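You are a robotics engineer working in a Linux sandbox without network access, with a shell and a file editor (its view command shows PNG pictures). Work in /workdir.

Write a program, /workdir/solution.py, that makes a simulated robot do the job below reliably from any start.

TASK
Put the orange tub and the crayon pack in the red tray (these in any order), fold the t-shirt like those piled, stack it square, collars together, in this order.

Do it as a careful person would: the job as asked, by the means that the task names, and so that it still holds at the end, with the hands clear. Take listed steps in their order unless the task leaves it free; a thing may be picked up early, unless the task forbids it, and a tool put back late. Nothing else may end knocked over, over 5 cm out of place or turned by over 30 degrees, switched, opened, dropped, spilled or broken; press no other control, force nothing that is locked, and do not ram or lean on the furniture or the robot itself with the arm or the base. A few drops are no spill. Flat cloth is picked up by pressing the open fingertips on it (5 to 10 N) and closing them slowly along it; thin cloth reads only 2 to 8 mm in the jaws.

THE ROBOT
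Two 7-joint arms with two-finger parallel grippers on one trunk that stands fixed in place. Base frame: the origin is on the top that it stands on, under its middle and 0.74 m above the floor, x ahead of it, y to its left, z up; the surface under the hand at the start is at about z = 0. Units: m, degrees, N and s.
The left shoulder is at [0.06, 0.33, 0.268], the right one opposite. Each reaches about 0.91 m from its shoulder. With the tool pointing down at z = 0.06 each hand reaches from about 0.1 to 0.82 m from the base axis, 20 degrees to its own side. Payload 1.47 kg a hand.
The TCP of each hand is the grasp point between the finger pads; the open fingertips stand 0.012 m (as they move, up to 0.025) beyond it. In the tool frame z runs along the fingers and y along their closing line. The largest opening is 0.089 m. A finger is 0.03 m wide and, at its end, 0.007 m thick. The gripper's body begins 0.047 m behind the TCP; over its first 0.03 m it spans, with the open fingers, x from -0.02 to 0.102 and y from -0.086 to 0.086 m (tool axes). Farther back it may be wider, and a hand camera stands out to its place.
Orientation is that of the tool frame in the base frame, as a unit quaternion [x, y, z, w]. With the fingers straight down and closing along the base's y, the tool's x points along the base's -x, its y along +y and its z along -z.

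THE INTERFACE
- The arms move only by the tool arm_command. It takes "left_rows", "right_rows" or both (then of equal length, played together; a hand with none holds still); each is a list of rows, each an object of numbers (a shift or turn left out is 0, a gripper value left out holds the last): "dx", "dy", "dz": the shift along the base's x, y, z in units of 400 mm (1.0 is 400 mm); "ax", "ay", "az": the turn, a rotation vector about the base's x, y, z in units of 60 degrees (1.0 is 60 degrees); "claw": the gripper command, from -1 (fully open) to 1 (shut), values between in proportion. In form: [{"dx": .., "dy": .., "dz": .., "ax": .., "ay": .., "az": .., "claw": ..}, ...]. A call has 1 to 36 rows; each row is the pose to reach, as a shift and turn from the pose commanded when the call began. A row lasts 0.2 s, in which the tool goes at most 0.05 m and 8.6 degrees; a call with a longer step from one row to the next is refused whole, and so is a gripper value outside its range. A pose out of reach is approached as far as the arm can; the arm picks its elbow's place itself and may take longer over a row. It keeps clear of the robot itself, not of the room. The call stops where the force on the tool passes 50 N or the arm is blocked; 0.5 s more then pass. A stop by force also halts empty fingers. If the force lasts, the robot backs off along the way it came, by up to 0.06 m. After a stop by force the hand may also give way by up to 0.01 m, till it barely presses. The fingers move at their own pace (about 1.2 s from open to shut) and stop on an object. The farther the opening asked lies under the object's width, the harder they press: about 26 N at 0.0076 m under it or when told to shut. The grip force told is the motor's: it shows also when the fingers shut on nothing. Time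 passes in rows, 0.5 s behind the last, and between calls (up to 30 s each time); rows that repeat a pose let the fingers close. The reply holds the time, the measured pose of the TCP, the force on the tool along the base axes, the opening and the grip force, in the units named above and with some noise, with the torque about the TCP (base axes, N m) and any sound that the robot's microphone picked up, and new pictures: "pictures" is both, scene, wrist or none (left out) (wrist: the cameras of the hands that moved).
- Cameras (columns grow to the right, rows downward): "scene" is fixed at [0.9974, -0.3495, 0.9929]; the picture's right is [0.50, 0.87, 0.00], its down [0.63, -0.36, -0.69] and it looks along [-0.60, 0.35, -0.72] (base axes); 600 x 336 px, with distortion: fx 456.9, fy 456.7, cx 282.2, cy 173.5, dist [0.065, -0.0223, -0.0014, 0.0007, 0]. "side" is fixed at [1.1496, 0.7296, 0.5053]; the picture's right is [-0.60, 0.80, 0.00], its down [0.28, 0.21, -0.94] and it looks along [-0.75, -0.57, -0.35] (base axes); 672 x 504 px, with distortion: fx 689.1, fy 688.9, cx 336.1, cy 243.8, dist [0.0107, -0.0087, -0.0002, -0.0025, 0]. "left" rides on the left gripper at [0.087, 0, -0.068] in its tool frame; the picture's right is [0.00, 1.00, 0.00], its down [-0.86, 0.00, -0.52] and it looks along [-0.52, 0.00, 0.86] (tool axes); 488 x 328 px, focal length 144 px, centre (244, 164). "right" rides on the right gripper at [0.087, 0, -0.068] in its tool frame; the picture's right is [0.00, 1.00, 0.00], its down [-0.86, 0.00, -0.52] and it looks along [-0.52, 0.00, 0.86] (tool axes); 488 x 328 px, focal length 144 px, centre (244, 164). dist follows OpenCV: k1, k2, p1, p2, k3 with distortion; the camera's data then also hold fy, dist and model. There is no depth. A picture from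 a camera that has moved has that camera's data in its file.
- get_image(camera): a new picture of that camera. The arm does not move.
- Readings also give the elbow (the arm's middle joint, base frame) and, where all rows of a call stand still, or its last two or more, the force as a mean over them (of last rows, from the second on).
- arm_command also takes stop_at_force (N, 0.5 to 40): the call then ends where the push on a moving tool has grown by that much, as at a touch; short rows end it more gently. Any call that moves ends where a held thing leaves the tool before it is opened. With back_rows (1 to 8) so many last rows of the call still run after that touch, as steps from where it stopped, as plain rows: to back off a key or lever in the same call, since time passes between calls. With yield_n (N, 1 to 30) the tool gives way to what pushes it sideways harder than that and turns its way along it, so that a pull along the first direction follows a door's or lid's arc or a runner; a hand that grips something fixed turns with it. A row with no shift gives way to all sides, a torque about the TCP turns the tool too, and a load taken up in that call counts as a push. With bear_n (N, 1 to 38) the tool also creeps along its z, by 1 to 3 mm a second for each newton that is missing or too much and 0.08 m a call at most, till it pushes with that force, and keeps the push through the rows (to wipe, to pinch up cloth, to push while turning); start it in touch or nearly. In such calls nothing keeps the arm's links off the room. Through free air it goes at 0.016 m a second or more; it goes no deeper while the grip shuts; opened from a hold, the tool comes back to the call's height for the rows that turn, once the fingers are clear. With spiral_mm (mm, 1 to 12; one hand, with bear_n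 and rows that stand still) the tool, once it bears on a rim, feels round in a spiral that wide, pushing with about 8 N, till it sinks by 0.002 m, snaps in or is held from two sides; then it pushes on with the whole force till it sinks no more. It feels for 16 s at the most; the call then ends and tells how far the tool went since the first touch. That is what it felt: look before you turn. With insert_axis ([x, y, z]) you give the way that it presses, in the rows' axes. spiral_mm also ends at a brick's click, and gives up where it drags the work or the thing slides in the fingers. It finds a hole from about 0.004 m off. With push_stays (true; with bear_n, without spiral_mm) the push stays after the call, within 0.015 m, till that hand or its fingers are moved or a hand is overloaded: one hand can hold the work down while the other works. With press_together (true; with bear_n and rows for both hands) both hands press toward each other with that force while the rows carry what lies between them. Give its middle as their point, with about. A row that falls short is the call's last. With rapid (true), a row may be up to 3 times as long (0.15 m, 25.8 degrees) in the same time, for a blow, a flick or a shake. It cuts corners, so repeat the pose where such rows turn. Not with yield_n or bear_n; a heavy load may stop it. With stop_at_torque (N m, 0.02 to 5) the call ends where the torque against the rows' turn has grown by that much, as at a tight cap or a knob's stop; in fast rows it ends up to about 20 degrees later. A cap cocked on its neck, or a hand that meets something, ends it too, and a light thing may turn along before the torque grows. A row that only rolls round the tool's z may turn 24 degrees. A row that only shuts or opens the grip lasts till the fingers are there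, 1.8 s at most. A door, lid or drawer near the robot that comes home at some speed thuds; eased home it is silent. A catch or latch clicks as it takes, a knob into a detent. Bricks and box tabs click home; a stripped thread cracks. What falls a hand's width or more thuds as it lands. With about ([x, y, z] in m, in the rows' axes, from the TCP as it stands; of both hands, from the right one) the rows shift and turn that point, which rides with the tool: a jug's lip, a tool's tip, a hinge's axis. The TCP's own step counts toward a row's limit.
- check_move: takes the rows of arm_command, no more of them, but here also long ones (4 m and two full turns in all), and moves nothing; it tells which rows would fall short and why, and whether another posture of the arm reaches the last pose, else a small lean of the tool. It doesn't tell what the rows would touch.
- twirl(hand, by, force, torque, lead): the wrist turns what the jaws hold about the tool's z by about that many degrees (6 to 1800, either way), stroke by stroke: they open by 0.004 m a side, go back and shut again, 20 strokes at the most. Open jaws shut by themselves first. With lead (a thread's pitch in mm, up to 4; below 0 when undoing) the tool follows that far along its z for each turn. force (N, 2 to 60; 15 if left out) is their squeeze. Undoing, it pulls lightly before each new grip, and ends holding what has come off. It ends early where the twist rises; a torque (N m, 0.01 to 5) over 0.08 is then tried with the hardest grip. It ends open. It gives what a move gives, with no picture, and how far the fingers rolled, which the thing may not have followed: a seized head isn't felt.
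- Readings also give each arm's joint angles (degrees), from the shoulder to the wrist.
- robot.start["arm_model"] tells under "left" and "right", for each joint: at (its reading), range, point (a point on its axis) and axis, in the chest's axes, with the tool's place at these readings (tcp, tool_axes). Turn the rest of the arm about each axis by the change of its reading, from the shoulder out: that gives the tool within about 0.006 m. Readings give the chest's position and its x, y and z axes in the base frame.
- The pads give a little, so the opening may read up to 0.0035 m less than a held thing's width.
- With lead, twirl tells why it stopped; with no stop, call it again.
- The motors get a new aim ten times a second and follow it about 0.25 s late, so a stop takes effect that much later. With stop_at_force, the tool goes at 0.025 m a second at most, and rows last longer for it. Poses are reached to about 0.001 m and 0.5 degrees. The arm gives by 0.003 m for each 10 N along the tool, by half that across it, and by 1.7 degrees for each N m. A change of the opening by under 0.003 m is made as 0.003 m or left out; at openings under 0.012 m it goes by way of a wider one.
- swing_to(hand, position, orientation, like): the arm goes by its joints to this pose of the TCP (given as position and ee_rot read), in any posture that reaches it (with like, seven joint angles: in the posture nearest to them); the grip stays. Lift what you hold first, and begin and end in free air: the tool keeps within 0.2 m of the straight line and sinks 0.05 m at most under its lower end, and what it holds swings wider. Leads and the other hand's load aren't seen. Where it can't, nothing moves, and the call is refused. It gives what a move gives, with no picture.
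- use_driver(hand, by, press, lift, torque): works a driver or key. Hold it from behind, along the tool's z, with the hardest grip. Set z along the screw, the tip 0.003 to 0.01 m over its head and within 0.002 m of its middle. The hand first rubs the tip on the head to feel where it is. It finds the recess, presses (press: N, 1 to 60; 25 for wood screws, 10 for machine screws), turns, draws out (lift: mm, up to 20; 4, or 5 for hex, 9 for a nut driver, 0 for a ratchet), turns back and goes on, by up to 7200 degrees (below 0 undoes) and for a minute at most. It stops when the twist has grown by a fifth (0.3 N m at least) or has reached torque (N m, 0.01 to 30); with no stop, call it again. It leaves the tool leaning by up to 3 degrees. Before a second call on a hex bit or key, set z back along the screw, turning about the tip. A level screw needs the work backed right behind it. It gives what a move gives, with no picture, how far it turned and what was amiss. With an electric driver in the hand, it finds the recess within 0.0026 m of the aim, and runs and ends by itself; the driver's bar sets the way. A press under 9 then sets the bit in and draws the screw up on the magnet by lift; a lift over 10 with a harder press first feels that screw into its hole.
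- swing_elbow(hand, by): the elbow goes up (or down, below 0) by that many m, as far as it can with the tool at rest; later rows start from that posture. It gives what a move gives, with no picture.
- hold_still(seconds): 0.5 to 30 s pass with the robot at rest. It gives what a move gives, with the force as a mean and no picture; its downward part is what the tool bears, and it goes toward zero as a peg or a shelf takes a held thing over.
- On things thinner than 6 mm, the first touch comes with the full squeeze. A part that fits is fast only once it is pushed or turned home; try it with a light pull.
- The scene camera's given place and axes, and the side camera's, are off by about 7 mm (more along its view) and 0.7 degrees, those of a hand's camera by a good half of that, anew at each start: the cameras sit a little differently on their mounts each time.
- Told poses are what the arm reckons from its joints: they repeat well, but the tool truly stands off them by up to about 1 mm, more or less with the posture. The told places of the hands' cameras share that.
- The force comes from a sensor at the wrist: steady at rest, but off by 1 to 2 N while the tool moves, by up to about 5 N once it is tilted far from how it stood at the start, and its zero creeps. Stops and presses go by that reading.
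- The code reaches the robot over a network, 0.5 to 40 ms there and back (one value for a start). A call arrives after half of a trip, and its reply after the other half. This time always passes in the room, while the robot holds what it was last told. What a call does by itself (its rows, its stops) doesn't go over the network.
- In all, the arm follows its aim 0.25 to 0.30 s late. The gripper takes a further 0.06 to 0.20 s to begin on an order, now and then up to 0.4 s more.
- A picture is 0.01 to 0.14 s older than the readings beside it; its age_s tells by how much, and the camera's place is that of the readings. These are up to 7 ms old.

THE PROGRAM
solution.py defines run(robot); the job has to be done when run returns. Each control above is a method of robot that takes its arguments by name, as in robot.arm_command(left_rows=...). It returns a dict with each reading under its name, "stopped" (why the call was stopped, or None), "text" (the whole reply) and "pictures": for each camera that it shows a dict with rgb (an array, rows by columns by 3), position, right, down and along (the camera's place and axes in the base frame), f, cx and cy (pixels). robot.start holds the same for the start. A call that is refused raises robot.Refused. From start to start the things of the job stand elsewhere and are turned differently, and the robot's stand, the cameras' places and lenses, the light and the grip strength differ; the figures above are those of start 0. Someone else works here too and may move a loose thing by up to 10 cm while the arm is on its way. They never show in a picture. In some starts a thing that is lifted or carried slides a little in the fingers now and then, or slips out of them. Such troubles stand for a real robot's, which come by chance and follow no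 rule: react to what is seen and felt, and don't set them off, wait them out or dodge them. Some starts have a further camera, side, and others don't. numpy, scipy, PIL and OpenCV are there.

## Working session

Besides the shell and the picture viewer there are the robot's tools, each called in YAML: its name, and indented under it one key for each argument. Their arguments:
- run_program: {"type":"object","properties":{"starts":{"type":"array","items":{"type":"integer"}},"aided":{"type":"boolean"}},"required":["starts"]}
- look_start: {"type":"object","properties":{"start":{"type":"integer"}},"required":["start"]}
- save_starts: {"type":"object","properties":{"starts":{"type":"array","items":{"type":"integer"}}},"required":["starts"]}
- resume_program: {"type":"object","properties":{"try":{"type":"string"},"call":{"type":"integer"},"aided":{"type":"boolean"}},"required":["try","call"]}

Start 0 reads:
clock: 0.0
left_position: [0.4082, 0.3198, 0.2786]
left_ee_rot: [-0.001, 1.0, 0.0, 0.0]
left_ft_force: [0.0, 0.0, 0.0]
left_torque: [0.0, 0.0, 0.0]
left_opening: 0.0888
left_grasp_force: 0.1
left_joint angles: [60.4, -39.3, -45.3, 131.3, -27.3, 79.8, -152.4]
left_elbow: [0.0151, 0.485, 0.518]
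right_position: [0.4632, 0.0067, 0.2427]
right_ee_rot: [0.0, 1.0, 0.0, 0.0]
right_ft_force: [0.0, 0.0, 0.0]
right_torque: [0.0, 0.0, 0.0]
right_opening: 0.0888
right_grasp_force: 0.1
right_joint angles: [26.7, 10.3, 14.4, 102.2, -2.8, 67.8, -138.2]
right_elbow: [0.1459, -0.272, 0.547]
chest position: [-0.0, -0.0001, 0.268]
chest axes: [[1.0, 0.0, 0.0], [0.0, 1.0, 0.0], [0.0, 0.0, 1.0]]
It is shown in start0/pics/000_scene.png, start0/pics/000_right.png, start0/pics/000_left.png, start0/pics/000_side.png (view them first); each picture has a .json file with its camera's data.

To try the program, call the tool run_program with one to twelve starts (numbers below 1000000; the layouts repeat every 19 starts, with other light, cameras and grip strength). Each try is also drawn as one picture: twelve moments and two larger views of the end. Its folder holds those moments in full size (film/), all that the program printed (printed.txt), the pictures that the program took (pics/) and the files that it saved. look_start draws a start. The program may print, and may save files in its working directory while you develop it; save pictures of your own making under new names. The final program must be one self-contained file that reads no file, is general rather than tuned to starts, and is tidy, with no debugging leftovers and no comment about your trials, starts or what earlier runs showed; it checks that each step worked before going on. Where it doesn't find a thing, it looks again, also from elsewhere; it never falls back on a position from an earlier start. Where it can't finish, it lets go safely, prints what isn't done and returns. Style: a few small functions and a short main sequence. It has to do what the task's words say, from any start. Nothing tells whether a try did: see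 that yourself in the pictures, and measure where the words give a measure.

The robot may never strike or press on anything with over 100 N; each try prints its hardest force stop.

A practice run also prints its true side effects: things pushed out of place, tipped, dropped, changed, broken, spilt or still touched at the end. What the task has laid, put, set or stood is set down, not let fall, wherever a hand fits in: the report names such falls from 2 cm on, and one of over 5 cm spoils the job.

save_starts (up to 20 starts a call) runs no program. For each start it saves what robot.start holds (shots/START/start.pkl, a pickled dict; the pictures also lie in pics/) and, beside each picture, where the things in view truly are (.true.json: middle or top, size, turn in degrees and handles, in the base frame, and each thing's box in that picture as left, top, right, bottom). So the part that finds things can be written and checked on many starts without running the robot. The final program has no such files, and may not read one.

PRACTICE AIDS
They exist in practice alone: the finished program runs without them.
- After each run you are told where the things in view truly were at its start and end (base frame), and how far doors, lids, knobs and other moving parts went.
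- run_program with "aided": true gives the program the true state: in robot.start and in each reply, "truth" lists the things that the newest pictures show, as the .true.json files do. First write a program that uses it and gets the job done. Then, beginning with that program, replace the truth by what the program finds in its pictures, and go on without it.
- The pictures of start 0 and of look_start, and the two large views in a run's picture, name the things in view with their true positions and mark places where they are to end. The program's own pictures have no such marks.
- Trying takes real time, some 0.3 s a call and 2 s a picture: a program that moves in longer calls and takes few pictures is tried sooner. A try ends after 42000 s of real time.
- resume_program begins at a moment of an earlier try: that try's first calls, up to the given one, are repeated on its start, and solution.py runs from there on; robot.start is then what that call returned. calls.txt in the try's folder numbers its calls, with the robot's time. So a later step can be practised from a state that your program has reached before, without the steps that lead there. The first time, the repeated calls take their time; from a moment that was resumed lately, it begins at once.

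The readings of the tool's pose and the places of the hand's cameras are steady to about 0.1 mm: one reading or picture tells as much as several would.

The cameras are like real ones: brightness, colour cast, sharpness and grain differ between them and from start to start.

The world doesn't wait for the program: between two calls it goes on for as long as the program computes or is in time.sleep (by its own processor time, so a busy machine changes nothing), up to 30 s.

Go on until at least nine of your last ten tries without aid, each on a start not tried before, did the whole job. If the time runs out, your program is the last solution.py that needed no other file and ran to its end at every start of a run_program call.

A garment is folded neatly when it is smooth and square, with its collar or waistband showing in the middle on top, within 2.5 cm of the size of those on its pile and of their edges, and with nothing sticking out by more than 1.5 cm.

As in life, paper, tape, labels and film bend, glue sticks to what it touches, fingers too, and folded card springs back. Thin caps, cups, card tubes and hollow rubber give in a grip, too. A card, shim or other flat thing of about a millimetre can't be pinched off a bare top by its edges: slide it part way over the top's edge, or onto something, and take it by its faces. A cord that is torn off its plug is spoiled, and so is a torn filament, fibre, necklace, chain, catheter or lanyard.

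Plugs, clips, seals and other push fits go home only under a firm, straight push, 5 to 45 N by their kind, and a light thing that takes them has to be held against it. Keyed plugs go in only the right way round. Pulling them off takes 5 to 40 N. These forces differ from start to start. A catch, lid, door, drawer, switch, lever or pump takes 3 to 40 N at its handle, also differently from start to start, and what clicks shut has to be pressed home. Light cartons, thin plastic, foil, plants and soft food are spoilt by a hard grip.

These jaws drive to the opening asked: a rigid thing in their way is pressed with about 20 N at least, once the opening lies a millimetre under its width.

```bash
cd /workdir; ls -laR . | head -50; cat start0/pics/*.json; nproc; free -g; python3 -c "import sys,numpy,scipy,cv2,PIL;print(sys.version,numpy.__version__,scipy.__version__,cv2.__version__)"
```

```text
.:
total 16
drwxr-xr-x  4 agent agent 4096 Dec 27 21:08 .
drwxr-xr-x 22 root  root  4096 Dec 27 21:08 ..
drwxr-xr-x  2 agent agent 4096 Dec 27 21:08 pics
drwxr-xr-x  3 agent agent 4096 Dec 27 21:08 start0

./pics:
total 8
drwxr-xr-x 2 agent agent 4096 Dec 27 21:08 .
drwxr-xr-x 4 agent agent 4096 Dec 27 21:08 ..

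./start0:
total 12
drwxr-xr-x 3 agent agent 4096 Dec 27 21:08 .
drwxr-xr-x 4 agent agent 4096 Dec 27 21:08 ..
drwxr-xr-x 2 agent agent 4096 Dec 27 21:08 pics

./start0/pics:
total 1076
drwxr-xr-x 2 agent agent   4096 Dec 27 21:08 .
drwxr-xr-x 3 agent agent   4096 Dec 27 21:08 ..
-rw-r--r-- 1 agent agent    192 Jan  1  1970 000_left.json
-rw-r--r-- 1 agent agent 241572 Jan  1  1970 000_left.png
-rw-r--r-- 1 agent agent    195 Jan  1  1970 000_right.json
-rw-r--r-- 1 agent agent 197528 Jan  1  1970 000_right.png
-rw-r--r-- 1 agent agent    275 Jan  1  1970 000_scene.json
-rw-r--r-- 1 agent agent 260121 Jan  1  1970 000_scene.png
-rw-r--r-- 1 agent agent    277 Jan  1  1970 000_side.json
-rw-r--r-- 1 agent agent 368971 Jan  1  1970 000_side.png
{"position": [0.3223, 0.3206, 0.3463], "right": [-0.0009, 1.0, 0.0014], "down": [0.8567, 0.0, 0.5159], "along": [0.5159, 0.0017, -0.8567], "f": 143.7, "cx": 244.0, "cy": 164.0, "age_s": 0.105}{"position": [0.377, 0.0066, 0.3108], "right": [-0.0003, 1.0, 0.0008], "down": [0.8567, -0.0002, 0.5158], "along": [0.5157, 0.0009, -0.8567], "f": 143.7, "cx": 244.0, "cy": 164.0, "age_s": 0.115}{"position": [0.9974, -0.3495, 0.9929], "right": [0.5014, 0.8652, 0.0], "down": [0.626, -0.3628, -0.6903], "along": [-0.5972, 0.3461, -0.7235], "f": 456.9, "cx": 282.2, "cy": 173.5, "fy": 456.7, "dist": [0.065, -0.0223, -0.0014, 0.0007, 0], "model": "radial", "age_s": 0.111}{"position": [1.1496, 0.7296, 0.5053], "right": [-0.605, 0.7962, 0.0], "down": [0.2774, 0.2107, -0.9374], "along": [-0.7464, -0.5671, -0.3483], "f": 689.1, "cx": 336.1, "cy": 243.8, "fy": 688.9, "dist": [0.0107, -0.0087, -0.0002, -0.0025, 0], "model": "radial", "age_s": 0.129}2
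               total        used        free      shared  buff/cache   available
Mem:               3           0           3           0           0           3
Swap:              0           0           0
3.13.15 (main, Aug  5 2026, 12:25:43) [GCC 15.3.0] 2.3.5 1.16.1 4.12.0
```

View /workdir/start0/pics/000_scene.png

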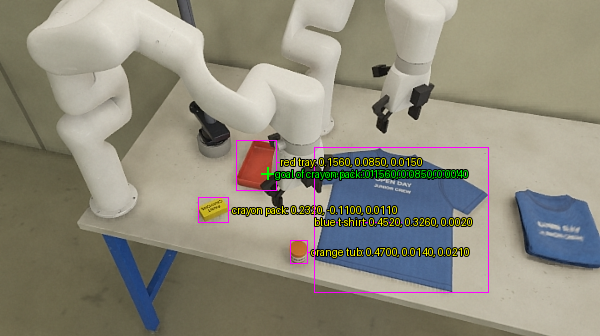

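View /workdir/start0/pics/000_side.png

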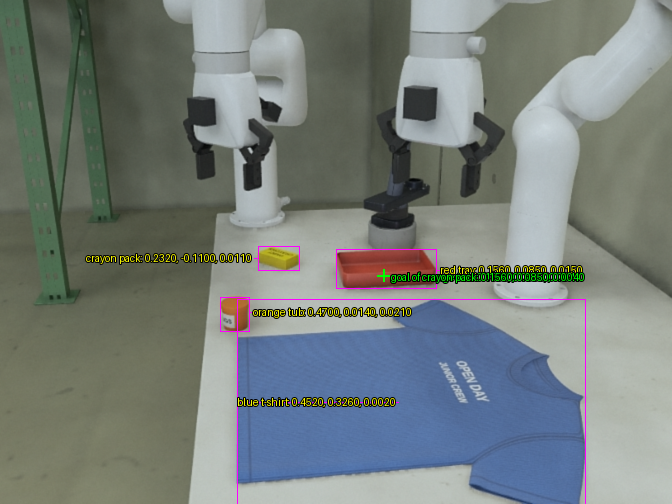

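View /workdir/start0/pics/000_left.png

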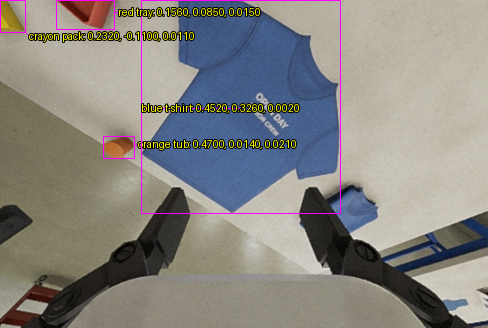

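View /workdir/start0/pics/000_right.png

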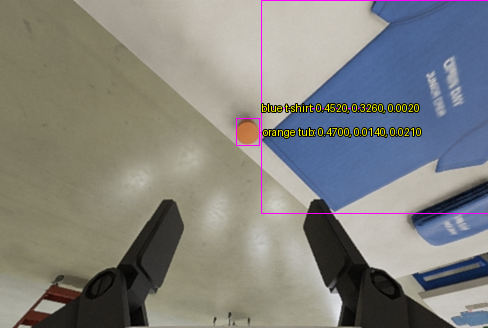

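save_starts:
  starts: [0,1,2,3,4,5,6,7,8,9,10,11,12,13,14,15,16,17,18]

```text
shots/0: start.pkl, pics/000_scene.true.json, pics/000_right.true.json, pics/000_left.true.json, pics/000_side.true.json
shots/1: start.pkl, pics/000_scene.true.json, pics/000_right.true.json, pics/000_left.true.json, pics/000_side.true.json
shots/2: start.pkl, pics/000_scene.true.json, pics/000_right.true.json, pics/000_left.true.json, pics/000_side.true.json
shots/3: start.pkl, pics/000_scene.true.json, pics/000_right.true.json, pics/000_left.true.json, pics/000_side.true.json
shots/4: start.pkl, pics/000_scene.true.json, pics/000_right.true.json, pics/000_left.true.json, pics/000_side.true.json
shots/5: start.pkl, pics/000_scene.true.json, pics/000_right.true.json, pics/000_left.true.json, pics/000_side.true.json
shots/6: start.pkl, pics/000_scene.true.json, pics/000_right.true.json, pics/000_left.true.json, pics/000_side.true.json
shots/7: start.pkl, pics/000_scene.true.json, pics/000_right.true.json, pics/000_left.true.json, pics/000_side.true.json
shots/8: start.pkl, pics/000_scene.true.json, pics/000_right.true.json, pics/000_left.true.json, pics/000_side.true.json
shots/9: start.pkl, pics/000_scene.true.json, pics/000_right.true.json, pics/000_left.true.json, pics/000_side.true.json
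shots/10: start.pkl, pics/000_scene.true.json, pics/000_right.true.json, pics/000_left.true.json, pics/000_side.true.json
shots/11: start.pkl, pics/000_scene.true.json, pics/000_right.true.json, pics/000_left.true.json, pics/000_side.true.json
shots/12: start.pkl, pics/000_scene.true.json, pics/000_right.true.json, pics/000_left.true.json, pics/000_side.true.json
shots/13: start.pkl, pics/000_scene.true.json, pics/000_right.true.json, pics/000_left.true.json, pics/000_side.true.json
shots/14: start.pkl, pics/000_scene.true.json, pics/000_right.true.json, pics/000_left.true.json, pics/000_side.true.json
shots/15: start.pkl, pics/000_scene.true.json, pics/000_right.true.json, pics/000_left.true.json, pics/000_side.true.json
shots/16: start.pkl, pics/000_scene.true.json, pics/000_right.true.json, pics/000_left.true.json, pics/000_side.true.json
shots/17: start.pkl, pics/000_scene.true.json, pics/000_right.true.json, pics/000_left.true.json, pics/000_side.true.json
shots/18: start.pkl, pics/000_scene.true.json, pics/000_right.true.json, pics/000_left.true.json, pics/000_side.true.json
```

```bash
cd /workdir; ls shots/0 shots/0/pics shots/1/pics; cat shots/0/pics/000_scene.true.json; echo; python3 -c "
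import pickle,numpy as np
s=pickle.load(open('shots/0/start.pkl','rb'))
for k,v in s.items():
    if k=='pictures':
        for c,p in v.items(): print(c,{a:(b.shape if hasattr(b,'shape') and b.size>9 else b) for a,b in p.items()})
    else: print(k,v)
"
```

```text
shots/0:
pics
start.pkl

shots/0/pics:
000_left.json
000_left.png
000_left.true.json
000_right.json
000_right.png
000_right.true.json
000_scene.json
000_scene.png
000_scene.true.json
000_side.json
000_side.png
000_side.true.json

shots/1/pics:
000_left.json
000_left.png
000_left.true.json
000_right.json
000_right.png
000_right.true.json
000_scene.json
000_scene.png
000_scene.true.json
000_side.json
000_side.png
000_side.true.json
{"time_s": 0.0, "things": [{"name": "orange tub", "centre": [0.47, 0.014, 0.021], "size": [0.044, 0.044, 0.042], "yaw": 41.0, "tilt": 0, "foot_top_z": [0.0, 0.042], "box": [290, 240, 307, 263]}, {"name": "odds tray", "top": [0.156, 0.085, 0.004], "size": [0.164, 0.104], "yaw": 135.0}, {"name": "crayon pack", "centre": [0.232, -0.11, 0.011], "size": [0.07, 0.04, 0.022], "yaw": -89.0, "tilt": 0, "foot_top_z": [0.0, 0.022], "box": [198, 197, 228, 222]}, {"name": "blue t-shirt", "centre": [0.452, 0.326, 0.002], "corners": [[0.192, 0.229, 0.003], [0.498, 0.045, 0.002], [0.733, 0.28, 0.002], [0.549, 0.586, 0.003]], "top_z": 0.008, "own_corners": [[0.498, 0.045, 0.002], [0.733, 0.28, 0.002], [0.549, 0.586, 0.003], [0.192, 0.229, 0.003]], "lies_open": 1.0, "neck": [0.308, 0.47, 0.002], "box": [314, 147, 488, 292]}, {"name": "red tray", "centre": [0.156, 0.085, 0.015], "size": [0.17, 0.11, 0.03], "yaw": 135.0, "tilt": 0, "foot_top_z": [0.0, 0.03], "box": [236, 140, 276, 190]}]}
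stopped None
text clock: 0.0
left_position: [0.4082, 0.3198, 0.2786]
left_ee_rot: [-0.001, 1.0, 0.0, 0.0]
left_ft_force: [0.0, 0.0, 0.0]
left_torque: [0.0, 0.0, 0.0]
left_opening: 0.0888
left_grasp_force: 0.1
left_joint angles: [60.4, -39.3, -45.3, 131.3, -27.3, 79.8, -152.4]
left_elbow: [0.0151, 0.485, 0.518]
right_position: [0.4632, 0.0067, 0.2427]
right_ee_rot: [0.0, 1.0, 0.0, 0.0]
right_ft_force: [0.0, 0.0, 0.0]
right_torque: [0.0, 0.0, 0.0]
right_opening: 0.0888
right_grasp_force: 0.1
right_joint angles: [26.7, 10.3, 14.4, 102.2, -2.8, 67.8, -138.2]
right_elbow: [0.1459, -0.272, 0.547]
chest position: [-0.0, -0.0001, 0.268]
chest axes: [[1.0, 0.0, 0.0], [0.0, 1.0, 0.0], [0.0, 0.0, 1.0]]
clock 0.0
left_position [0.4082, 0.3198, 0.2786]
left_ee_rot [-0.001, 1.0, 0.0, 0.0]
left_ft_force [0.0, 0.0, 0.0]
left_torque [0.0, 0.0, 0.0]
left_opening 0.0888
left_grasp_force 0.1
left_joint angles [60.4, -39.3, -45.3, 131.3, -27.3, 79.8, -152.4]
left_elbow [0.0151, 0.485, 0.518]
right_position [0.4632, 0.0067, 0.2427]
right_ee_rot [0.0, 1.0, 0.0, 0.0]
right_ft_force [0.0, 0.0, 0.0]
right_torque [0.0, 0.0, 0.0]
right_opening 0.0888
right_grasp_force 0.1
right_joint angles [26.7, 10.3, 14.4, 102.2, -2.8, 67.8, -138.2]
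right_elbow [0.1459, -0.272, 0.547]
chest position [-0.0, -0.0001, 0.268]
chest axes [[1.0, 0.0, 0.0], [0.0, 1.0, 0.0], [0.0, 0.0, 1.0]]
scene {'position': array([ 0.9974, -0.3495,  0.9929]), 'right': array([0.5014, 0.8652, 0.    ]), 'down': array([ 0.626 , -0.3628, -0.6903]), 'along': array([-0.5972,  0.3461, -0.7235]), 'f': 456.9, 'cx': 282.2, 'cy': 173.5, 'fy': 456.7, 'dist': array([ 0.065 , -0.0223, -0.0014,  0.0007,  0.    ]), 'model': 'radial', 'age_s': 0.111, 'rgb': (336, 600, 3)}
right {'position': array([0.377 , 0.0066, 0.3108]), 'right': array([-3.e-04,  1.e+00,  8.e-04]), 'down': array([ 8.567e-01, -2.000e-04,  5.158e-01]), 'along': array([ 0.5157,  0.0009, -0.8567]), 'f': 143.7, 'cx': 244.0, 'cy': 164.0, 'age_s': 0.115, 'rgb': (328, 488, 3)}
left {'position': array([0.3223, 0.3206, 0.3463]), 'right': array([-9.0e-04,  1.0e+00,  1.4e-03]), 'down': array([0.8567, 0.    , 0.5159]), 'along': array([ 0.5159,  0.0017, -0.8567]), 'f': 143.7, 'cx': 244.0, 'cy': 164.0, 'age_s': 0.105, 'rgb': (328, 488, 3)}
side {'position': array([1.1496, 0.7296, 0.5053]), 'right': array([-0.605 ,  0.7962,  0.    ]), 'down': array([ 0.2774,  0.2107, -0.9374]), 'along': array([-0.7464, -0.5671, -0.3483]), 'f': 689.1, 'cx': 336.1, 'cy': 243.8, 'fy': 688.9, 'dist': array([ 0.0107, -0.0087, -0.0002, -0.0025,  0.    ]), 'model': 'radial', 'age_s': 0.129, 'rgb': (504, 672, 3)}
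arm_model {'left': {'at': [60.41, -39.34, -45.34, 131.35, -27.28, 79.82, -152.38], 'range': [[-175.0, 175.0], [-116.0, 118.0], [-175.0, 175.0], [-3.0, 181.0], [-175.0, 175.0], [-95.0, 178.0], [-175.0, 175.0]], 'point': [[0.06, 0.33, 0.0], [0.06, 0.33, 0.0], [-0.0317, 0.4915, 0.2266], [0.0148, 0.4851, 0.25], [0.3409, 0.355, 0.2574], [0.3409, 0.355, 0.2574], [0.4083, 0.3198, 0.1605]], 'axis': [[0.0, 0.0, -1.0], [0.8696, 0.4938, 0.0], [0.313, -0.5512, -0.7734], [0.3396, 0.8254, -0.4509], [-0.8726, 0.4554, 0.1764], [0.4627, 0.8865, 0.0003], [-0.0005, 0.0, 1.0]], 'slides': [False, False, False, False, False, False, False], 'tcp': [0.4084, 0.3199, 0.0107], 'tool_axes': [[-1.0, -0.0009, -0.0005], [-0.0009, 1.0, 0.0], [0.0005, 0.0, -1.0]]}, 'right': {'at': [26.68, 10.34, 14.37, 102.16, -2.81, 67.84, -138.16], 'range': [[-175.0, 175.0], [-116.0, 118.0], [-175.0, 175.0], [-3.0, 181.0], [-175.0, 175.0], [-95.0, 178.0], [-175.0, 175.0]], 'point': [[0.06, -0.33, 0.0], [0.06, -0.33, 0.0], [0.107, -0.3064, 0.2883], [0.1459, -0.2723, 0.2791], [0.4063, -0.0439, 0.2216], [0.4063, -0.0439, 0.2216], [0.463, 0.0068, 0.1246]], 'axis': [[0.0, 0.0, 1.0], [-0.4489, 0.8936, 0.0], [0.1604, 0.0806, 0.9838], [-0.653, 0.7561, 0.0445], [0.6898, 0.618, -0.3772], [-0.6675, 0.7446, -0.0008], [0.0005, -0.0006, -1.0]], 'slides': [False, False, False, False, False, False, False], 'tcp': [0.4631, 0.0067, -0.0252], 'tool_axes': [[-1.0, -0.0006, -0.0005], [-0.0006, 1.0, -0.0006], [0.0005, -0.0006, -1.0]]}}
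```

```bash
cd /workdir; mkdir -p tools out; cat > tools/mont.py <<'E'
import pickle,numpy as np,cv2,sys
ims=[]
for i in range(19):
    s=pickle.load(open(f'shots/{i}/start.pkl','rb'))
    im=s['pictures']['scene']['rgb'][:,:,::-1].copy()
    print(i,im.shape,list(s['pictures']),s['left_position'],s['right_position'],s['pictures']['scene']['position'])
    im=cv2.resize(im,(600,336))
    cv2.putText(im,str(i),(5,20),0,0.7,(0,0,255),2)
    ims.append(im)
ims.append(ims[0]*0)
for k in range(0,20,9):
    a=ims[k:k+9]
    while len(a)<9:a.append(ims[0]*0)
    cv2.imwrite(f'out/m{k//9}.png',np.vstack([np.hstack(a[j:j+3]) for j in (0,3,6)]))
E
python3 tools/mont.py
```

```text
0 (336, 600, 3) ['scene', 'right', 'left', 'side'] [0.4082, 0.3198, 0.2786] [0.4632, 0.0067, 0.2427] [ 0.9974 -0.3495  0.9929]
1 (336, 600, 3) ['scene', 'right', 'left', 'side'] [0.4211, 0.4833, 0.2539] [0.5336, 0.0055, 0.2609] [ 0.512  -0.7169  0.6626]
2 (336, 600, 3) ['scene', 'right', 'left', 'side'] [0.3624, 0.3912, 0.3394] [0.3902, -0.0339, 0.3179] [0.6715 0.3502 0.8273]
3 (336, 600, 3) ['scene', 'right', 'left', 'side'] [0.4447, 0.398, 0.2716] [0.4619, -0.0257, 0.3042] [0.7783 0.6433 1.0715]
4 (336, 600, 3) ['scene', 'right', 'left', 'side'] [0.3465, 0.3067, 0.3416] [0.3905, -0.0289, 0.3332] [ 0.6788 -0.3635  0.7635]
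5 (336, 600, 3) ['scene', 'right', 'left', 'side'] [0.4465, 0.4017, 0.3214] [0.462, 0.0212, 0.2865] [ 0.8372 -0.2758  0.6949]
6 (336, 600, 3) ['scene', 'right', 'left', 'side'] [0.4556, 0.4588, 0.2476] [0.4622, 0.0241, 0.2986] [0.8639 0.1609 0.8114]
7 (336, 600, 3) ['scene', 'right', 'left', 'side'] [0.4466, 0.44, 0.2647] [0.5177, 0.0094, 0.2882] [ 0.7218 -0.4646  0.6445]
8 (336, 600, 3) ['scene', 'right', 'left', 'side'] [0.4037, 0.3475, 0.2823] [0.5152, 0.0024, 0.2783] [0.9704 0.2823 0.576 ]
9 (336, 600, 3) ['scene', 'right', 'left', 'side'] [0.4624, 0.4437, 0.2646] [0.5216, 0.0111, 0.2518] [0.8631 0.3649 0.755 ]
10 (336, 600, 3) ['scene', 'right', 'left', 'side'] [0.3417, 0.3122, 0.3422] [0.4595, -0.0547, 0.2416] [0.1572 0.5268 0.8427]
11 (336, 600, 3) ['scene', 'right', 'left', 'side'] [0.3956, 0.4903, 0.3394] [0.4621, 0.0282, 0.2676] [ 0.7234 -0.446   0.675 ]
12 (336, 600, 3) ['scene', 'right', 'left', 'side'] [0.4473, 0.4242, 0.3309] [0.4628, 0.0012, 0.2337] [0.7722 0.521  0.7133]
13 (336, 600, 3) ['scene', 'right', 'left', 'side'] [0.452, 0.3728, 0.2591] [0.5557, -0.1001, 0.2367] [1.2007 0.299  1.4583]
14 (336, 600, 3) ['scene', 'right', 'left', 'side'] [0.3655, 0.3928, 0.3082] [0.5062, -0.0185, 0.234] [0.825  0.2836 0.7428]
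15 (336, 600, 3) ['scene', 'right', 'left', 'side'] [0.434, 0.3878, 0.2883] [0.4616, -0.0317, 0.3247] [0.8799 0.2363 0.6946]
16 (336, 600, 3) ['scene', 'right', 'left', 'side'] [0.4024, 0.4436, 0.2917] [0.4621, 0.0258, 0.3221] [ 0.6779 -0.4707  0.6945]
17 (336, 600, 3) ['scene', 'right', 'left', 'side'] [0.3682, 0.5248, 0.3074] [0.4629, 0.014, 0.3284] [0.775  0.1836 0.8877]
18 (336, 600, 3) ['scene', 'right', 'left', 'side'] [0.4704, 0.4092, 0.2774] [0.4623, 0.0126, 0.2754] [0.6303 0.4465 0.8473]
```

View /workdir/out/m0.png

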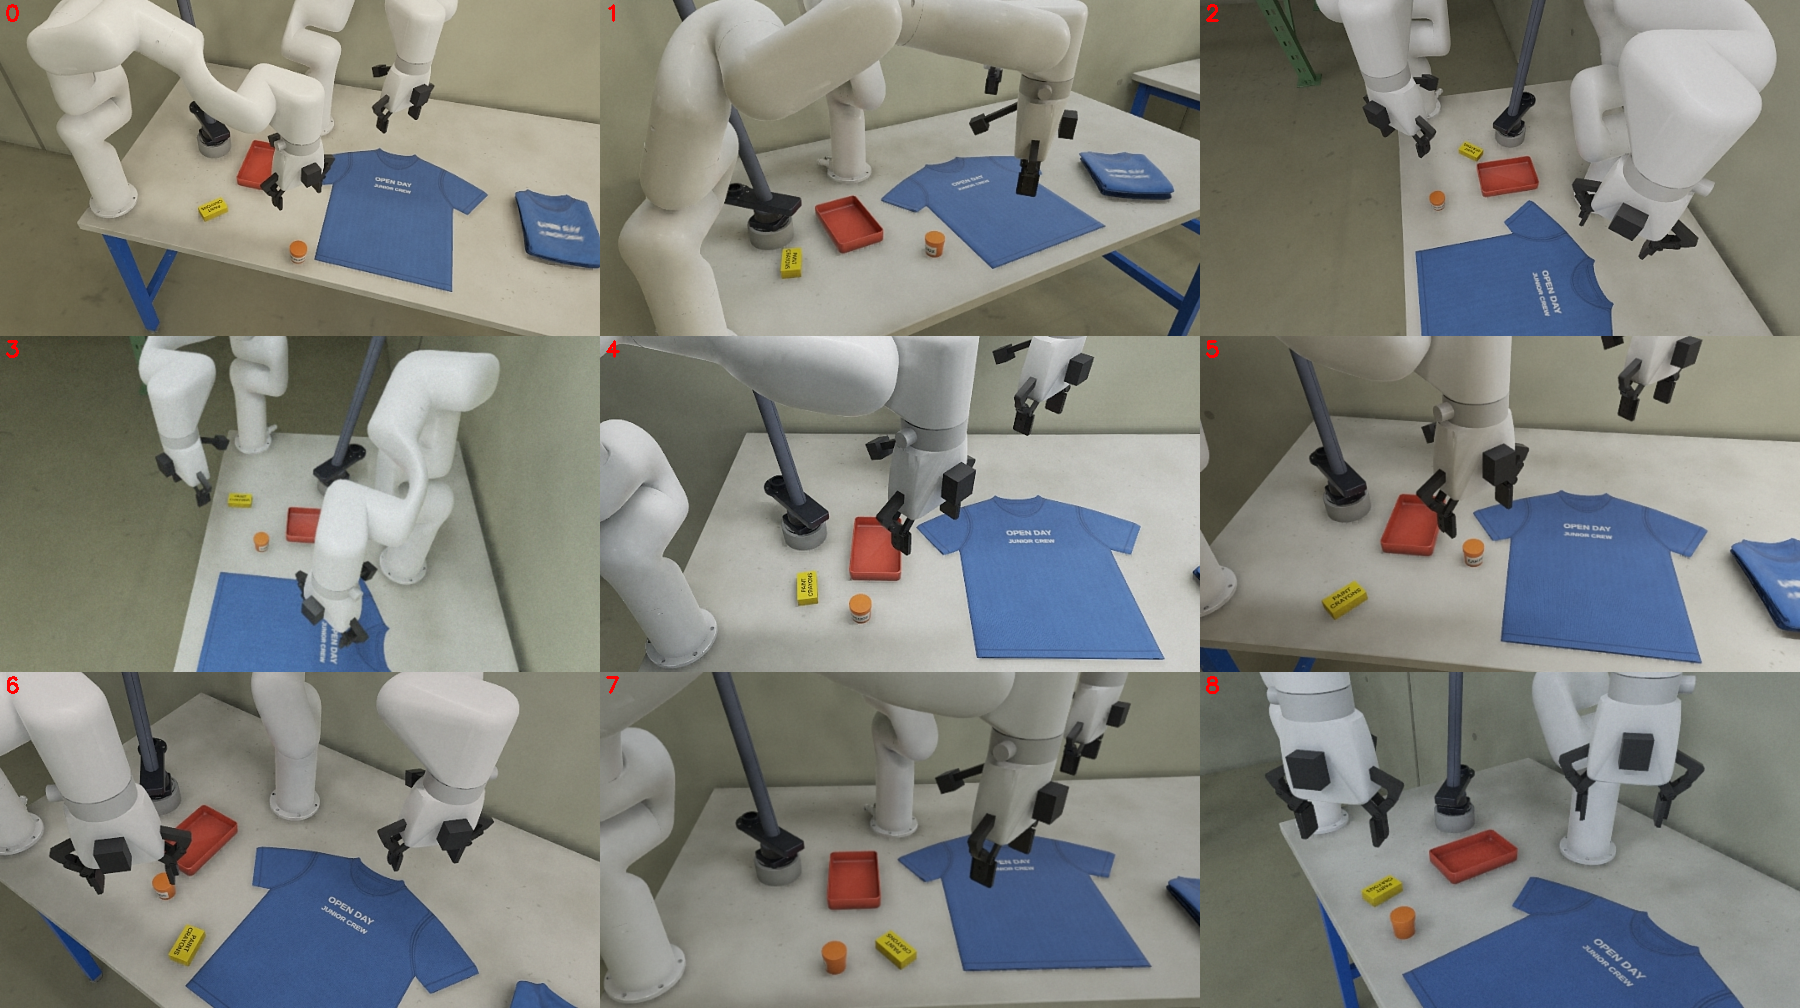

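View /workdir/out/m1.png

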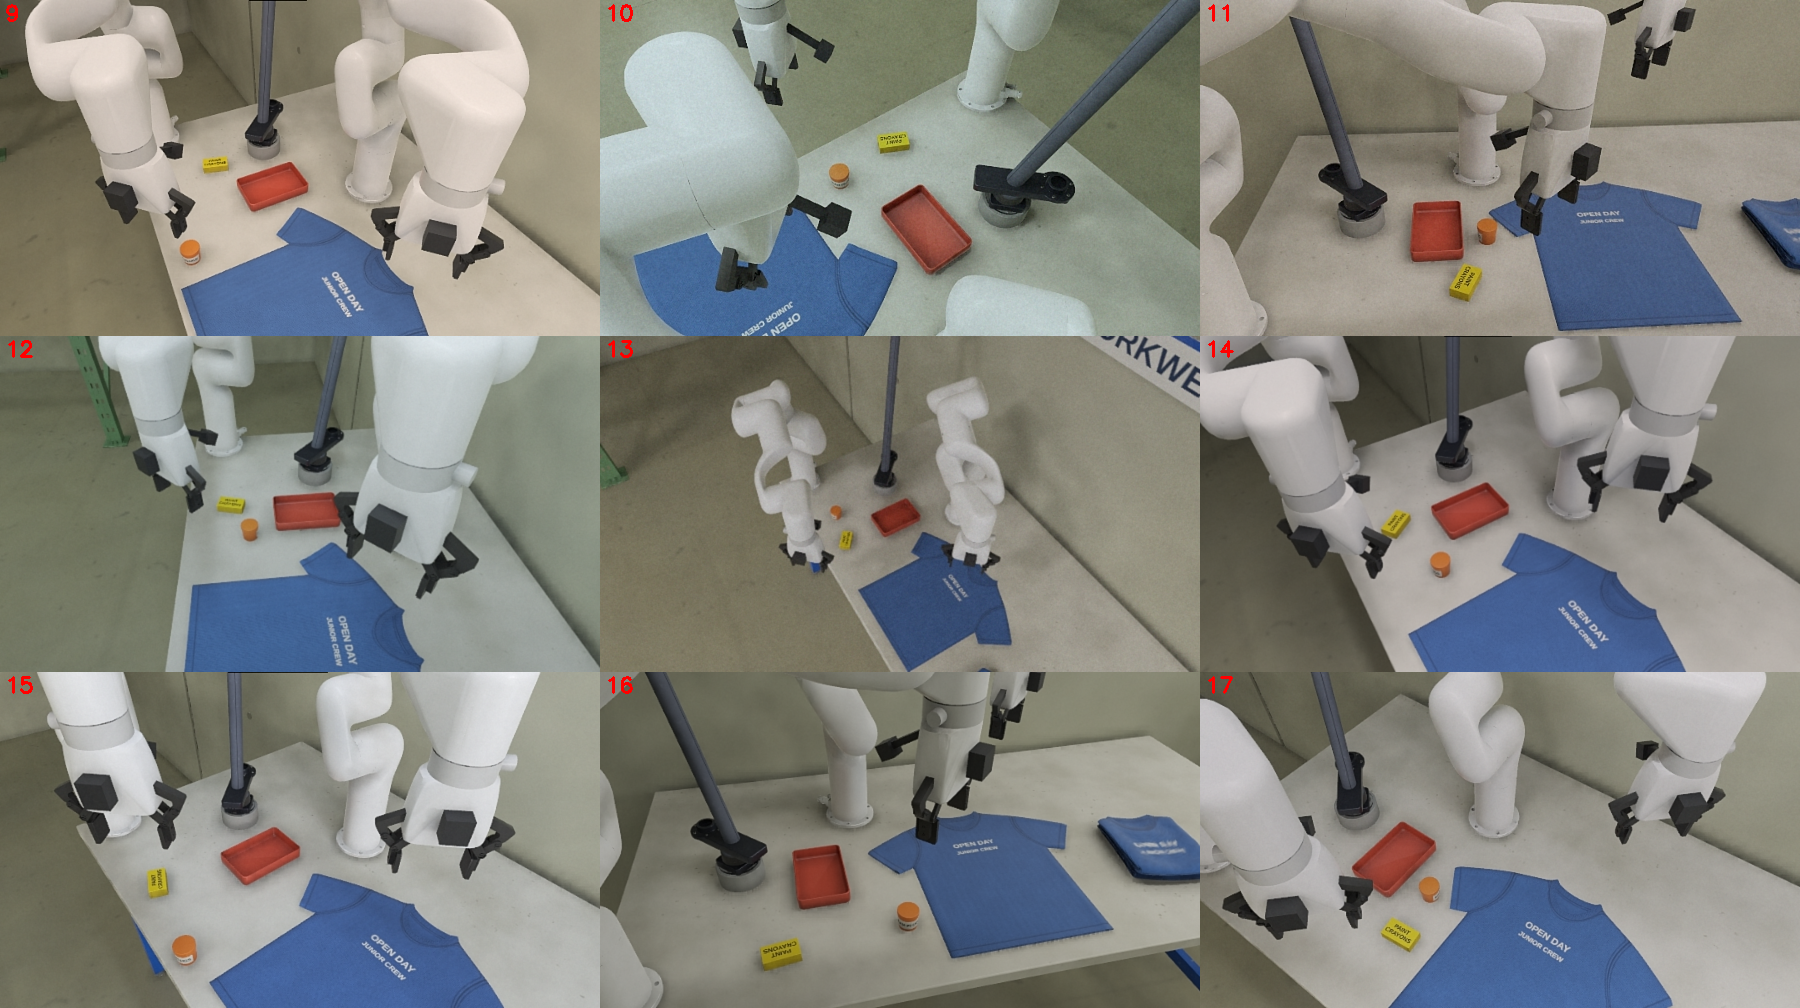

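```bash
cd /workdir; python3 - <<'E'
import json,glob
for i in range(19):
    d={}
    for f in glob.glob(f'shots/{i}/pics/*.true.json'):
        for t in json.load(open(f))['things']: d[t['name']]=t
    print('---',i)
    for n,t in sorted(d.items()):
        print('  ',n,{k:v for k,v in t.items() if k not in('name','box','corners','tilt','foot_top_z','lies_open')})
E
```

```text
--- 0
   blue t-shirt {'centre': [0.452, 0.326, 0.002], 'top_z': 0.008, 'own_corners': [[0.498, 0.045, 0.002], [0.733, 0.28, 0.002], [0.549, 0.586, 0.003], [0.192, 0.229, 0.003]], 'neck': [0.308, 0.47, 0.002]}
   crayon pack {'centre': [0.232, -0.11, 0.011], 'size': [0.07, 0.04, 0.022], 'yaw': -89.0}
   odds tray {'top': [0.156, 0.085, 0.004], 'size': [0.164, 0.104], 'yaw': 135.0}
   orange tub {'centre': [0.47, 0.014, 0.021], 'size': [0.044, 0.044, 0.042], 'yaw': 41.0}
   red tray {'centre': [0.156, 0.085, 0.015], 'size': [0.17, 0.11, 0.03], 'yaw': 135.0}
--- 1
   blue t-shirt {'centre': [0.452, 0.326, 0.002], 'top_z': 0.008, 'own_corners': [[0.498, 0.045, 0.002], [0.733, 0.28, 0.002], [0.549, 0.586, 0.003], [0.192, 0.229, 0.003]], 'neck': [0.308, 0.47, 0.002]}
   crayon pack {'centre': [0.093, -0.078, 0.011], 'size': [0.07, 0.04, 0.022], 'yaw': -64.0}
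   folded blue t-shirt {'centre': [0.79, 0.534, 0.01], 'size': [0.189, 0.229, 0.021], 'yaw': 12.0}
   odds tray {'top': [0.156, 0.085, 0.004], 'size': [0.164, 0.104], 'yaw': 135.0}
   orange tub {'centre': [0.369, 0.062, 0.021], 'size': [0.044, 0.044, 0.042], 'yaw': -66.0}
--- 2
   blue t-shirt {'centre': [0.44, 0.292, 0.002], 'top_z': 0.009, 'own_corners': [[0.49, 0.011, 0.002], [0.722, 0.249, 0.002], [0.535, 0.553, 0.003], [0.182, 0.192, 0.003]], 'neck': [0.295, 0.434, 0.002]}
   crayon pack {'centre': [0.134, -0.064, 0.011], 'size': [0.07, 0.04, 0.022], 'yaw': -87.0}
   odds tray {'top': [0.156, 0.085, 0.004], 'size': [0.164, 0.104], 'yaw': 135.0}
   orange tub {'centre': [0.344, -0.029, 0.021], 'size': [0.044, 0.044, 0.042], 'yaw': 140.0}
   red tray {'centre': [0.156, 0.085, 0.015], 'size': [0.17, 0.11, 0.03], 'yaw': 135.0}
--- 3
   blue t-shirt {'centre': [0.419, 0.307, 0.002], 'top_z': 0.008, 'own_corners': [[0.454, 0.023, 0.002], [0.699, 0.249, 0.002], [0.527, 0.562, 0.002], [0.156, 0.22, 0.003]], 'neck': [0.282, 0.456, 0.002]}
   crayon pack {'centre': [0.261, -0.139, 0.011], 'size': [0.07, 0.04, 0.022], 'yaw': 136.0}
   folded blue t-shirt {'centre': [0.773, 0.546, 0.031], 'size': [0.189, 0.229, 0.021], 'yaw': 24.0}
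   odds tray {'top': [0.156, 0.085, 0.004], 'size': [0.164, 0.104], 'yaw': 135.0}
   orange tub {'centre': [0.316, 0.031, 0.021], 'size': [0.044, 0.044, 0.042], 'yaw': -147.0}
   red tray {'centre': [0.156, 0.085, 0.015], 'size': [0.17, 0.11, 0.03], 'yaw': 135.0}
--- 4
   blue t-shirt {'centre': [0.42, 0.321, 0.002], 'top_z': 0.009, 'own_corners': [[0.474, 0.041, 0.002], [0.702, 0.283, 0.002], [0.51, 0.583, 0.003], [0.163, 0.216, 0.003]], 'neck': [0.272, 0.46, 0.002]}
   crayon pack {'centre': [0.137, -0.093, 0.011], 'size': [0.07, 0.04, 0.022], 'yaw': 145.0}
   odds tray {'top': [0.156, 0.085, 0.004], 'size': [0.164, 0.104], 'yaw': 135.0}
   orange tub {'centre': [0.258, -0.052, 0.021], 'size': [0.044, 0.044, 0.042], 'yaw': 13.0}
   red tray {'centre': [0.156, 0.085, 0.015], 'size': [0.17, 0.11, 0.03], 'yaw': 135.0}
--- 5
   blue t-shirt {'centre': [0.452, 0.326, 0.002], 'top_z': 0.008, 'own_corners': [[0.498, 0.045, 0.002], [0.733, 0.28, 0.002], [0.549, 0.586, 0.003], [0.192, 0.229, 0.003]], 'neck': [0.308, 0.47, 0.002]}
   crayon pack {'centre': [0.254, -0.128, 0.011], 'size': [0.07, 0.04, 0.022], 'yaw': 96.0}
   folded blue t-shirt {'centre': [0.75, 0.562, 0.031], 'size': [0.189, 0.229, 0.021], 'yaw': 54.0}
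   odds tray {'top': [0.156, 0.085, 0.004], 'size': [0.164, 0.104], 'yaw': 135.0}
   orange tub {'centre': [0.314, 0.127, 0.021], 'size': [0.044, 0.044, 0.042], 'yaw': 100.0}
   red tray {'centre': [0.156, 0.085, 0.015], 'size': [0.17, 0.11, 0.03], 'yaw': 135.0}
--- 6
   blue t-shirt {'centre': [0.452, 0.326, 0.002], 'top_z': 0.008, 'own_corners': [[0.498, 0.045, 0.002], [0.733, 0.28, 0.002], [0.549, 0.586, 0.003], [0.192, 0.229, 0.003]], 'neck': [0.308, 0.47, 0.002]}
   crayon pack {'centre': [0.42, 0.053, 0.011], 'size': [0.07, 0.04, 0.022], 'yaw': -31.0}
   folded blue t-shirt {'centre': [0.719, 0.648, 0.01], 'size': [0.189, 0.229, 0.021], 'yaw': 43.0}
   odds tray {'top': [0.156, 0.085, 0.004], 'size': [0.164, 0.104], 'yaw': 135.0}
   orange tub {'centre': [0.282, 0.012, 0.021], 'size': [0.044, 0.044, 0.042], 'yaw': 17.0}
   red tray {'centre': [0.156, 0.085, 0.015], 'size': [0.17, 0.11, 0.03], 'yaw': 135.0}
--- 7
   blue t-shirt {'centre': [0.428, 0.323, 0.002], 'top_z': 0.009, 'own_corners': [[0.471, 0.041, 0.002], [0.709, 0.274, 0.002], [0.528, 0.582, 0.003], [0.167, 0.229, 0.003]], 'neck': [0.286, 0.468, 0.002]}
   crayon pack {'centre': [0.355, -0.007, 0.011], 'size': [0.07, 0.04, 0.022], 'yaw': 173.0}
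   folded blue t-shirt {'centre': [0.786, 0.517, 0.01], 'size': [0.189, 0.229, 0.021], 'yaw': 42.0}
   odds tray {'top': [0.156, 0.085, 0.004], 'size': [0.164, 0.104], 'yaw': 135.0}
   orange tub {'centre': [0.294, -0.102, 0.021], 'size': [0.044, 0.044, 0.042], 'yaw': -87.0}
--- 8
   blue t-shirt {'centre': [0.452, 0.326, 0.002], 'top_z': 0.008, 'own_corners': [[0.498, 0.045, 0.002], [0.733, 0.28, 0.002], [0.549, 0.586, 0.003], [0.192, 0.229, 0.003]], 'neck': [0.308, 0.47, 0.002]}
   crayon pack {'centre': [0.309, -0.066, 0.011], 'size': [0.07, 0.04, 0.022], 'yaw': -31.0}
   odds tray {'top': [0.156, 0.085, 0.004], 'size': [0.164, 0.104], 'yaw': 135.0}
   orange tub {'centre': [0.401, 0.014, 0.021], 'size': [0.044, 0.044, 0.042], 'yaw': -92.0}
--- 9
   blue t-shirt {'centre': [0.455, 0.283, 0.002], 'top_z': 0.008, 'own_corners': [[0.504, 0.002, 0.002], [0.737, 0.24, 0.002], [0.55, 0.543, 0.003], [0.197, 0.183, 0.003]], 'neck': [0.31, 0.425, 0.002]}
   crayon pack {'centre': [0.122, -0.103, 0.011], 'size': [0.07, 0.04, 0.022], 'yaw': 119.0}
   folded blue t-shirt {'centre': [0.712, 0.619, 0.01], 'size': [0.189, 0.229, 0.021], 'yaw': 22.0}
   odds tray {'top': [0.156, 0.085, 0.004], 'size': [0.164, 0.104], 'yaw': 135.0}
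   orange tub {'centre': [0.425, -0.014, 0.021], 'size': [0.044, 0.044, 0.042], 'yaw': 84.0}
   red tray {'centre': [0.156, 0.085, 0.015], 'size': [0.17, 0.11, 0.03], 'yaw': 135.0}
--- 10
   blue t-shirt {'centre': [0.456, 0.276, 0.002], 'top_z': 0.01, 'own_corners': [[0.505, -0.005, 0.002], [0.738, 0.232, 0.002], [0.552, 0.536, 0.003], [0.198, 0.176, 0.003]], 'neck': [0.312, 0.418, 0.002]}
   crayon pack {'centre': [0.257, -0.129, 0.011], 'size': [0.07, 0.04, 0.022], 'yaw': 19.0}
   odds tray {'top': [0.156, 0.085, 0.004], 'size': [0.164, 0.104], 'yaw': 135.0}
   orange tub {'centre': [0.356, -0.005, 0.021], 'size': [0.044, 0.044, 0.042], 'yaw': -144.0}
   red tray {'centre': [0.156, 0.085, 0.015], 'size': [0.17, 0.11, 0.03], 'yaw': 135.0}
--- 11
   blue t-shirt {'centre': [0.452, 0.326, 0.002], 'top_z': 0.008, 'own_corners': [[0.498, 0.045, 0.002], [0.733, 0.28, 0.002], [0.549, 0.586, 0.003], [0.192, 0.229, 0.003]], 'neck': [0.308, 0.47, 0.002]}
   crayon pack {'centre': [0.305, 0.015, 0.011], 'size': [0.07, 0.04, 0.022], 'yaw': -71.0}
   odds tray {'top': [0.156, 0.085, 0.004], 'size': [0.164, 0.104], 'yaw': 135.0}
   orange tub {'centre': [0.248, 0.146, 0.021], 'size': [0.044, 0.044, 0.042], 'yaw': -84.0}
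   red tray {'centre': [0.156, 0.085, 0.015], 'size': [0.17, 0.11, 0.03], 'yaw': 135.0}
--- 12
   blue t-shirt {'centre': [0.452, 0.308, 0.002], 'top_z': 0.01, 'own_corners': [[0.5, 0.027, 0.002], [0.733, 0.264, 0.002], [0.547, 0.568, 0.003], [0.193, 0.208, 0.003]], 'neck': [0.307, 0.45, 0.002]}
   crayon pack {'centre': [0.261, -0.091, 0.011], 'size': [0.07, 0.04, 0.022], 'yaw': 120.0}
   odds tray {'top': [0.156, 0.085, 0.004], 'size': [0.164, 0.104], 'yaw': 135.0}
   orange tub {'centre': [0.305, 0.022, 0.021], 'size': [0.044, 0.044, 0.042], 'yaw': -84.0}
   red tray {'centre': [0.156, 0.085, 0.015], 'size': [0.17, 0.11, 0.03], 'yaw': 135.0}
--- 13
   blue t-shirt {'centre': [0.446, 0.309, 0.002], 'top_z': 0.008, 'own_corners': [[0.491, 0.028, 0.002], [0.727, 0.262, 0.002], [0.544, 0.568, 0.003], [0.186, 0.213, 0.003]], 'neck': [0.303, 0.453, 0.002]}
   crayon pack {'centre': [0.304, -0.073, 0.011], 'size': [0.07, 0.04, 0.022], 'yaw': -173.0}
   folded blue t-shirt {'centre': [0.781, 0.511, 0.01], 'size': [0.189, 0.229, 0.021], 'yaw': 47.0}
   odds tray {'top': [0.156, 0.085, 0.004], 'size': [0.164, 0.104], 'yaw': 135.0}
   orange tub {'centre': [0.197, -0.147, 0.021], 'size': [0.044, 0.044, 0.042], 'yaw': 19.0}
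--- 14
   blue t-shirt {'centre': [0.452, 0.326, 0.002], 'top_z': 0.008, 'own_corners': [[0.498, 0.045, 0.002], [0.733, 0.28, 0.002], [0.549, 0.586, 0.003], [0.192, 0.229, 0.003]], 'neck': [0.308, 0.47, 0.002]}
   crayon pack {'centre': [0.236, -0.082, 0.011], 'size': [0.07, 0.04, 0.022], 'yaw': 170.0}
   odds tray {'top': [0.156, 0.085, 0.004], 'size': [0.164, 0.104], 'yaw': 135.0}
   orange tub {'centre': [0.338, 0.065, 0.021], 'size': [0.044, 0.044, 0.042], 'yaw': 19.0}
   red tray {'centre': [0.156, 0.085, 0.015], 'size': [0.17, 0.11, 0.03], 'yaw': 135.0}
--- 15
   blue t-shirt {'centre': [0.452, 0.326, 0.002], 'top_z': 0.008, 'own_corners': [[0.498, 0.045, 0.002], [0.733, 0.28, 0.002], [0.549, 0.586, 0.003], [0.192, 0.229, 0.003]], 'neck': [0.308, 0.47, 0.002]}
   crayon pack {'centre': [0.273, -0.136, 0.011], 'size': [0.07, 0.04, 0.022], 'yaw': -156.0}
   odds tray {'top': [0.156, 0.085, 0.004], 'size': [0.164, 0.104], 'yaw': 135.0}
   orange tub {'centre': [0.449, -0.013, 0.021], 'size': [0.044, 0.044, 0.042], 'yaw': 57.0}
--- 16
   blue t-shirt {'centre': [0.452, 0.326, 0.002], 'top_z': 0.008, 'own_corners': [[0.498, 0.045, 0.002], [0.733, 0.28, 0.002], [0.549, 0.586, 0.003], [0.192, 0.229, 0.003]], 'neck': [0.308, 0.47, 0.002]}
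   crayon pack {'centre': [0.228, -0.122, 0.011], 'size': [0.07, 0.04, 0.022], 'yaw': -128.0}
   odds tray {'top': [0.156, 0.085, 0.004], 'size': [0.164, 0.104], 'yaw': 135.0}
   orange tub {'centre': [0.386, 0.076, 0.021], 'size': [0.044, 0.044, 0.042], 'yaw': 36.0}
   red tray {'centre': [0.156, 0.085, 0.015], 'size': [0.17, 0.11, 0.03], 'yaw': 135.0}
--- 17
   blue t-shirt {'centre': [0.452, 0.326, 0.002], 'top_z': 0.008, 'own_corners': [[0.498, 0.045, 0.002], [0.733, 0.28, 0.002], [0.549, 0.586, 0.003], [0.192, 0.229, 0.003]], 'neck': [0.308, 0.47, 0.002]}
   crayon pack {'centre': [0.345, 0.087, 0.011], 'size': [0.07, 0.04, 0.022], 'yaw': 51.0}
   odds tray {'top': [0.156, 0.085, 0.004], 'size': [0.164, 0.104], 'yaw': 135.0}
   orange tub {'centre': [0.256, 0.156, 0.021], 'size': [0.044, 0.044, 0.042], 'yaw': -165.0}
   red tray {'centre': [0.156, 0.085, 0.015], 'size': [0.17, 0.11, 0.03], 'yaw': 135.0}
--- 18
   blue t-shirt {'centre': [0.452, 0.326, 0.002], 'top_z': 0.008, 'own_corners': [[0.498, 0.045, 0.002], [0.733, 0.28, 0.002], [0.549, 0.586, 0.003], [0.192, 0.229, 0.003]], 'neck': [0.308, 0.47, 0.002]}
   crayon pack {'centre': [0.348, 0.038, 0.011], 'size': [0.07, 0.04, 0.022], 'yaw': -62.0}
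   folded blue t-shirt {'centre': [0.735, 0.589, 0.01], 'size': [0.189, 0.229, 0.021], 'yaw': 39.0}
   odds tray {'top': [0.156, 0.085, 0.004], 'size': [0.164, 0.104], 'yaw': 135.0}
   orange tub {'centre': [0.229, -0.148, 0.021], 'size': [0.044, 0.044, 0.042], 'yaw': 130.0}
   red tray {'centre': [0.156, 0.085, 0.015], 'size': [0.17, 0.11, 0.03], 'yaw': 135.0}
```

```bash
cd /workdir; cat > tools/geo.py <<'E'
import numpy as np,cv2,pickle,json
def project(cam,P):
    P=np.asarray(P,float)-np.asarray(cam['position'])
    z=P@np.asarray(cam['along']); z=np.where(z>1e-3,z,np.nan)
    x=P@np.asarray(cam['right'])/z; y=P@np.asarray(cam['down'])/z
    if cam.get('dist') is not None:
        k1,k2,p1,p2,k3=cam['dist']; r=x*x+y*y; g=1+k1*r+k2*r*r+k3*r**3
        bad=r>1.2
        x,y=x*g+2*p1*x*y+p2*(r+2*x*x),y*g+p1*(r+2*y*y)+2*p2*x*y
        x=np.where(bad,np.nan,x)
    return np.stack([cam['f']*x+cam['cx'],cam.get('fy',cam['f'])*y+cam['cy']],-1)
def ortho(cam,c,ang,w,h,res=0.001,z=0.0):
    a=np.radians(ang);U=np.array([np.cos(a),np.sin(a),0]);V=np.array([-np.sin(a),np.cos(a),0])
    u=np.arange(-w/2,w/2,res);v=-np.arange(-h/2,h/2,res)
    P=np.array([c[0],c[1],z])+u[None,:,None]*U+v[:,None,None]*V
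    q=np.nan_to_num(project(cam,P),nan=-10).astype(np.float32)
    return cv2.remap(np.ascontiguousarray(cam['rgb']),q[...,0],q[...,1],cv2.INTER_CUBIC)
def loadpic(p):
    cam=json.load(open(p[:-4]+'.json'));cam['rgb']=cv2.imread(p)[:,:,::-1];return cam
def save(p,im): cv2.imwrite(p,np.ascontiguousarray(im[:,:,::-1]))
E
python3 - <<'E'
import sys;sys.path.insert(0,'tools')
from geo import *
rows=[]
for i in (0,1,16):
    s=pickle.load(open(f'shots/{i}/start.pkl','rb'))
    rows.append(np.hstack([ortho(s['pictures'][c],(0.45,0.3),45,1.4,0.9,0.0024) for c in ('scene','side','left')]))
save('out/a.png',np.vstack(rows))
E
```

```text
(no output)
```

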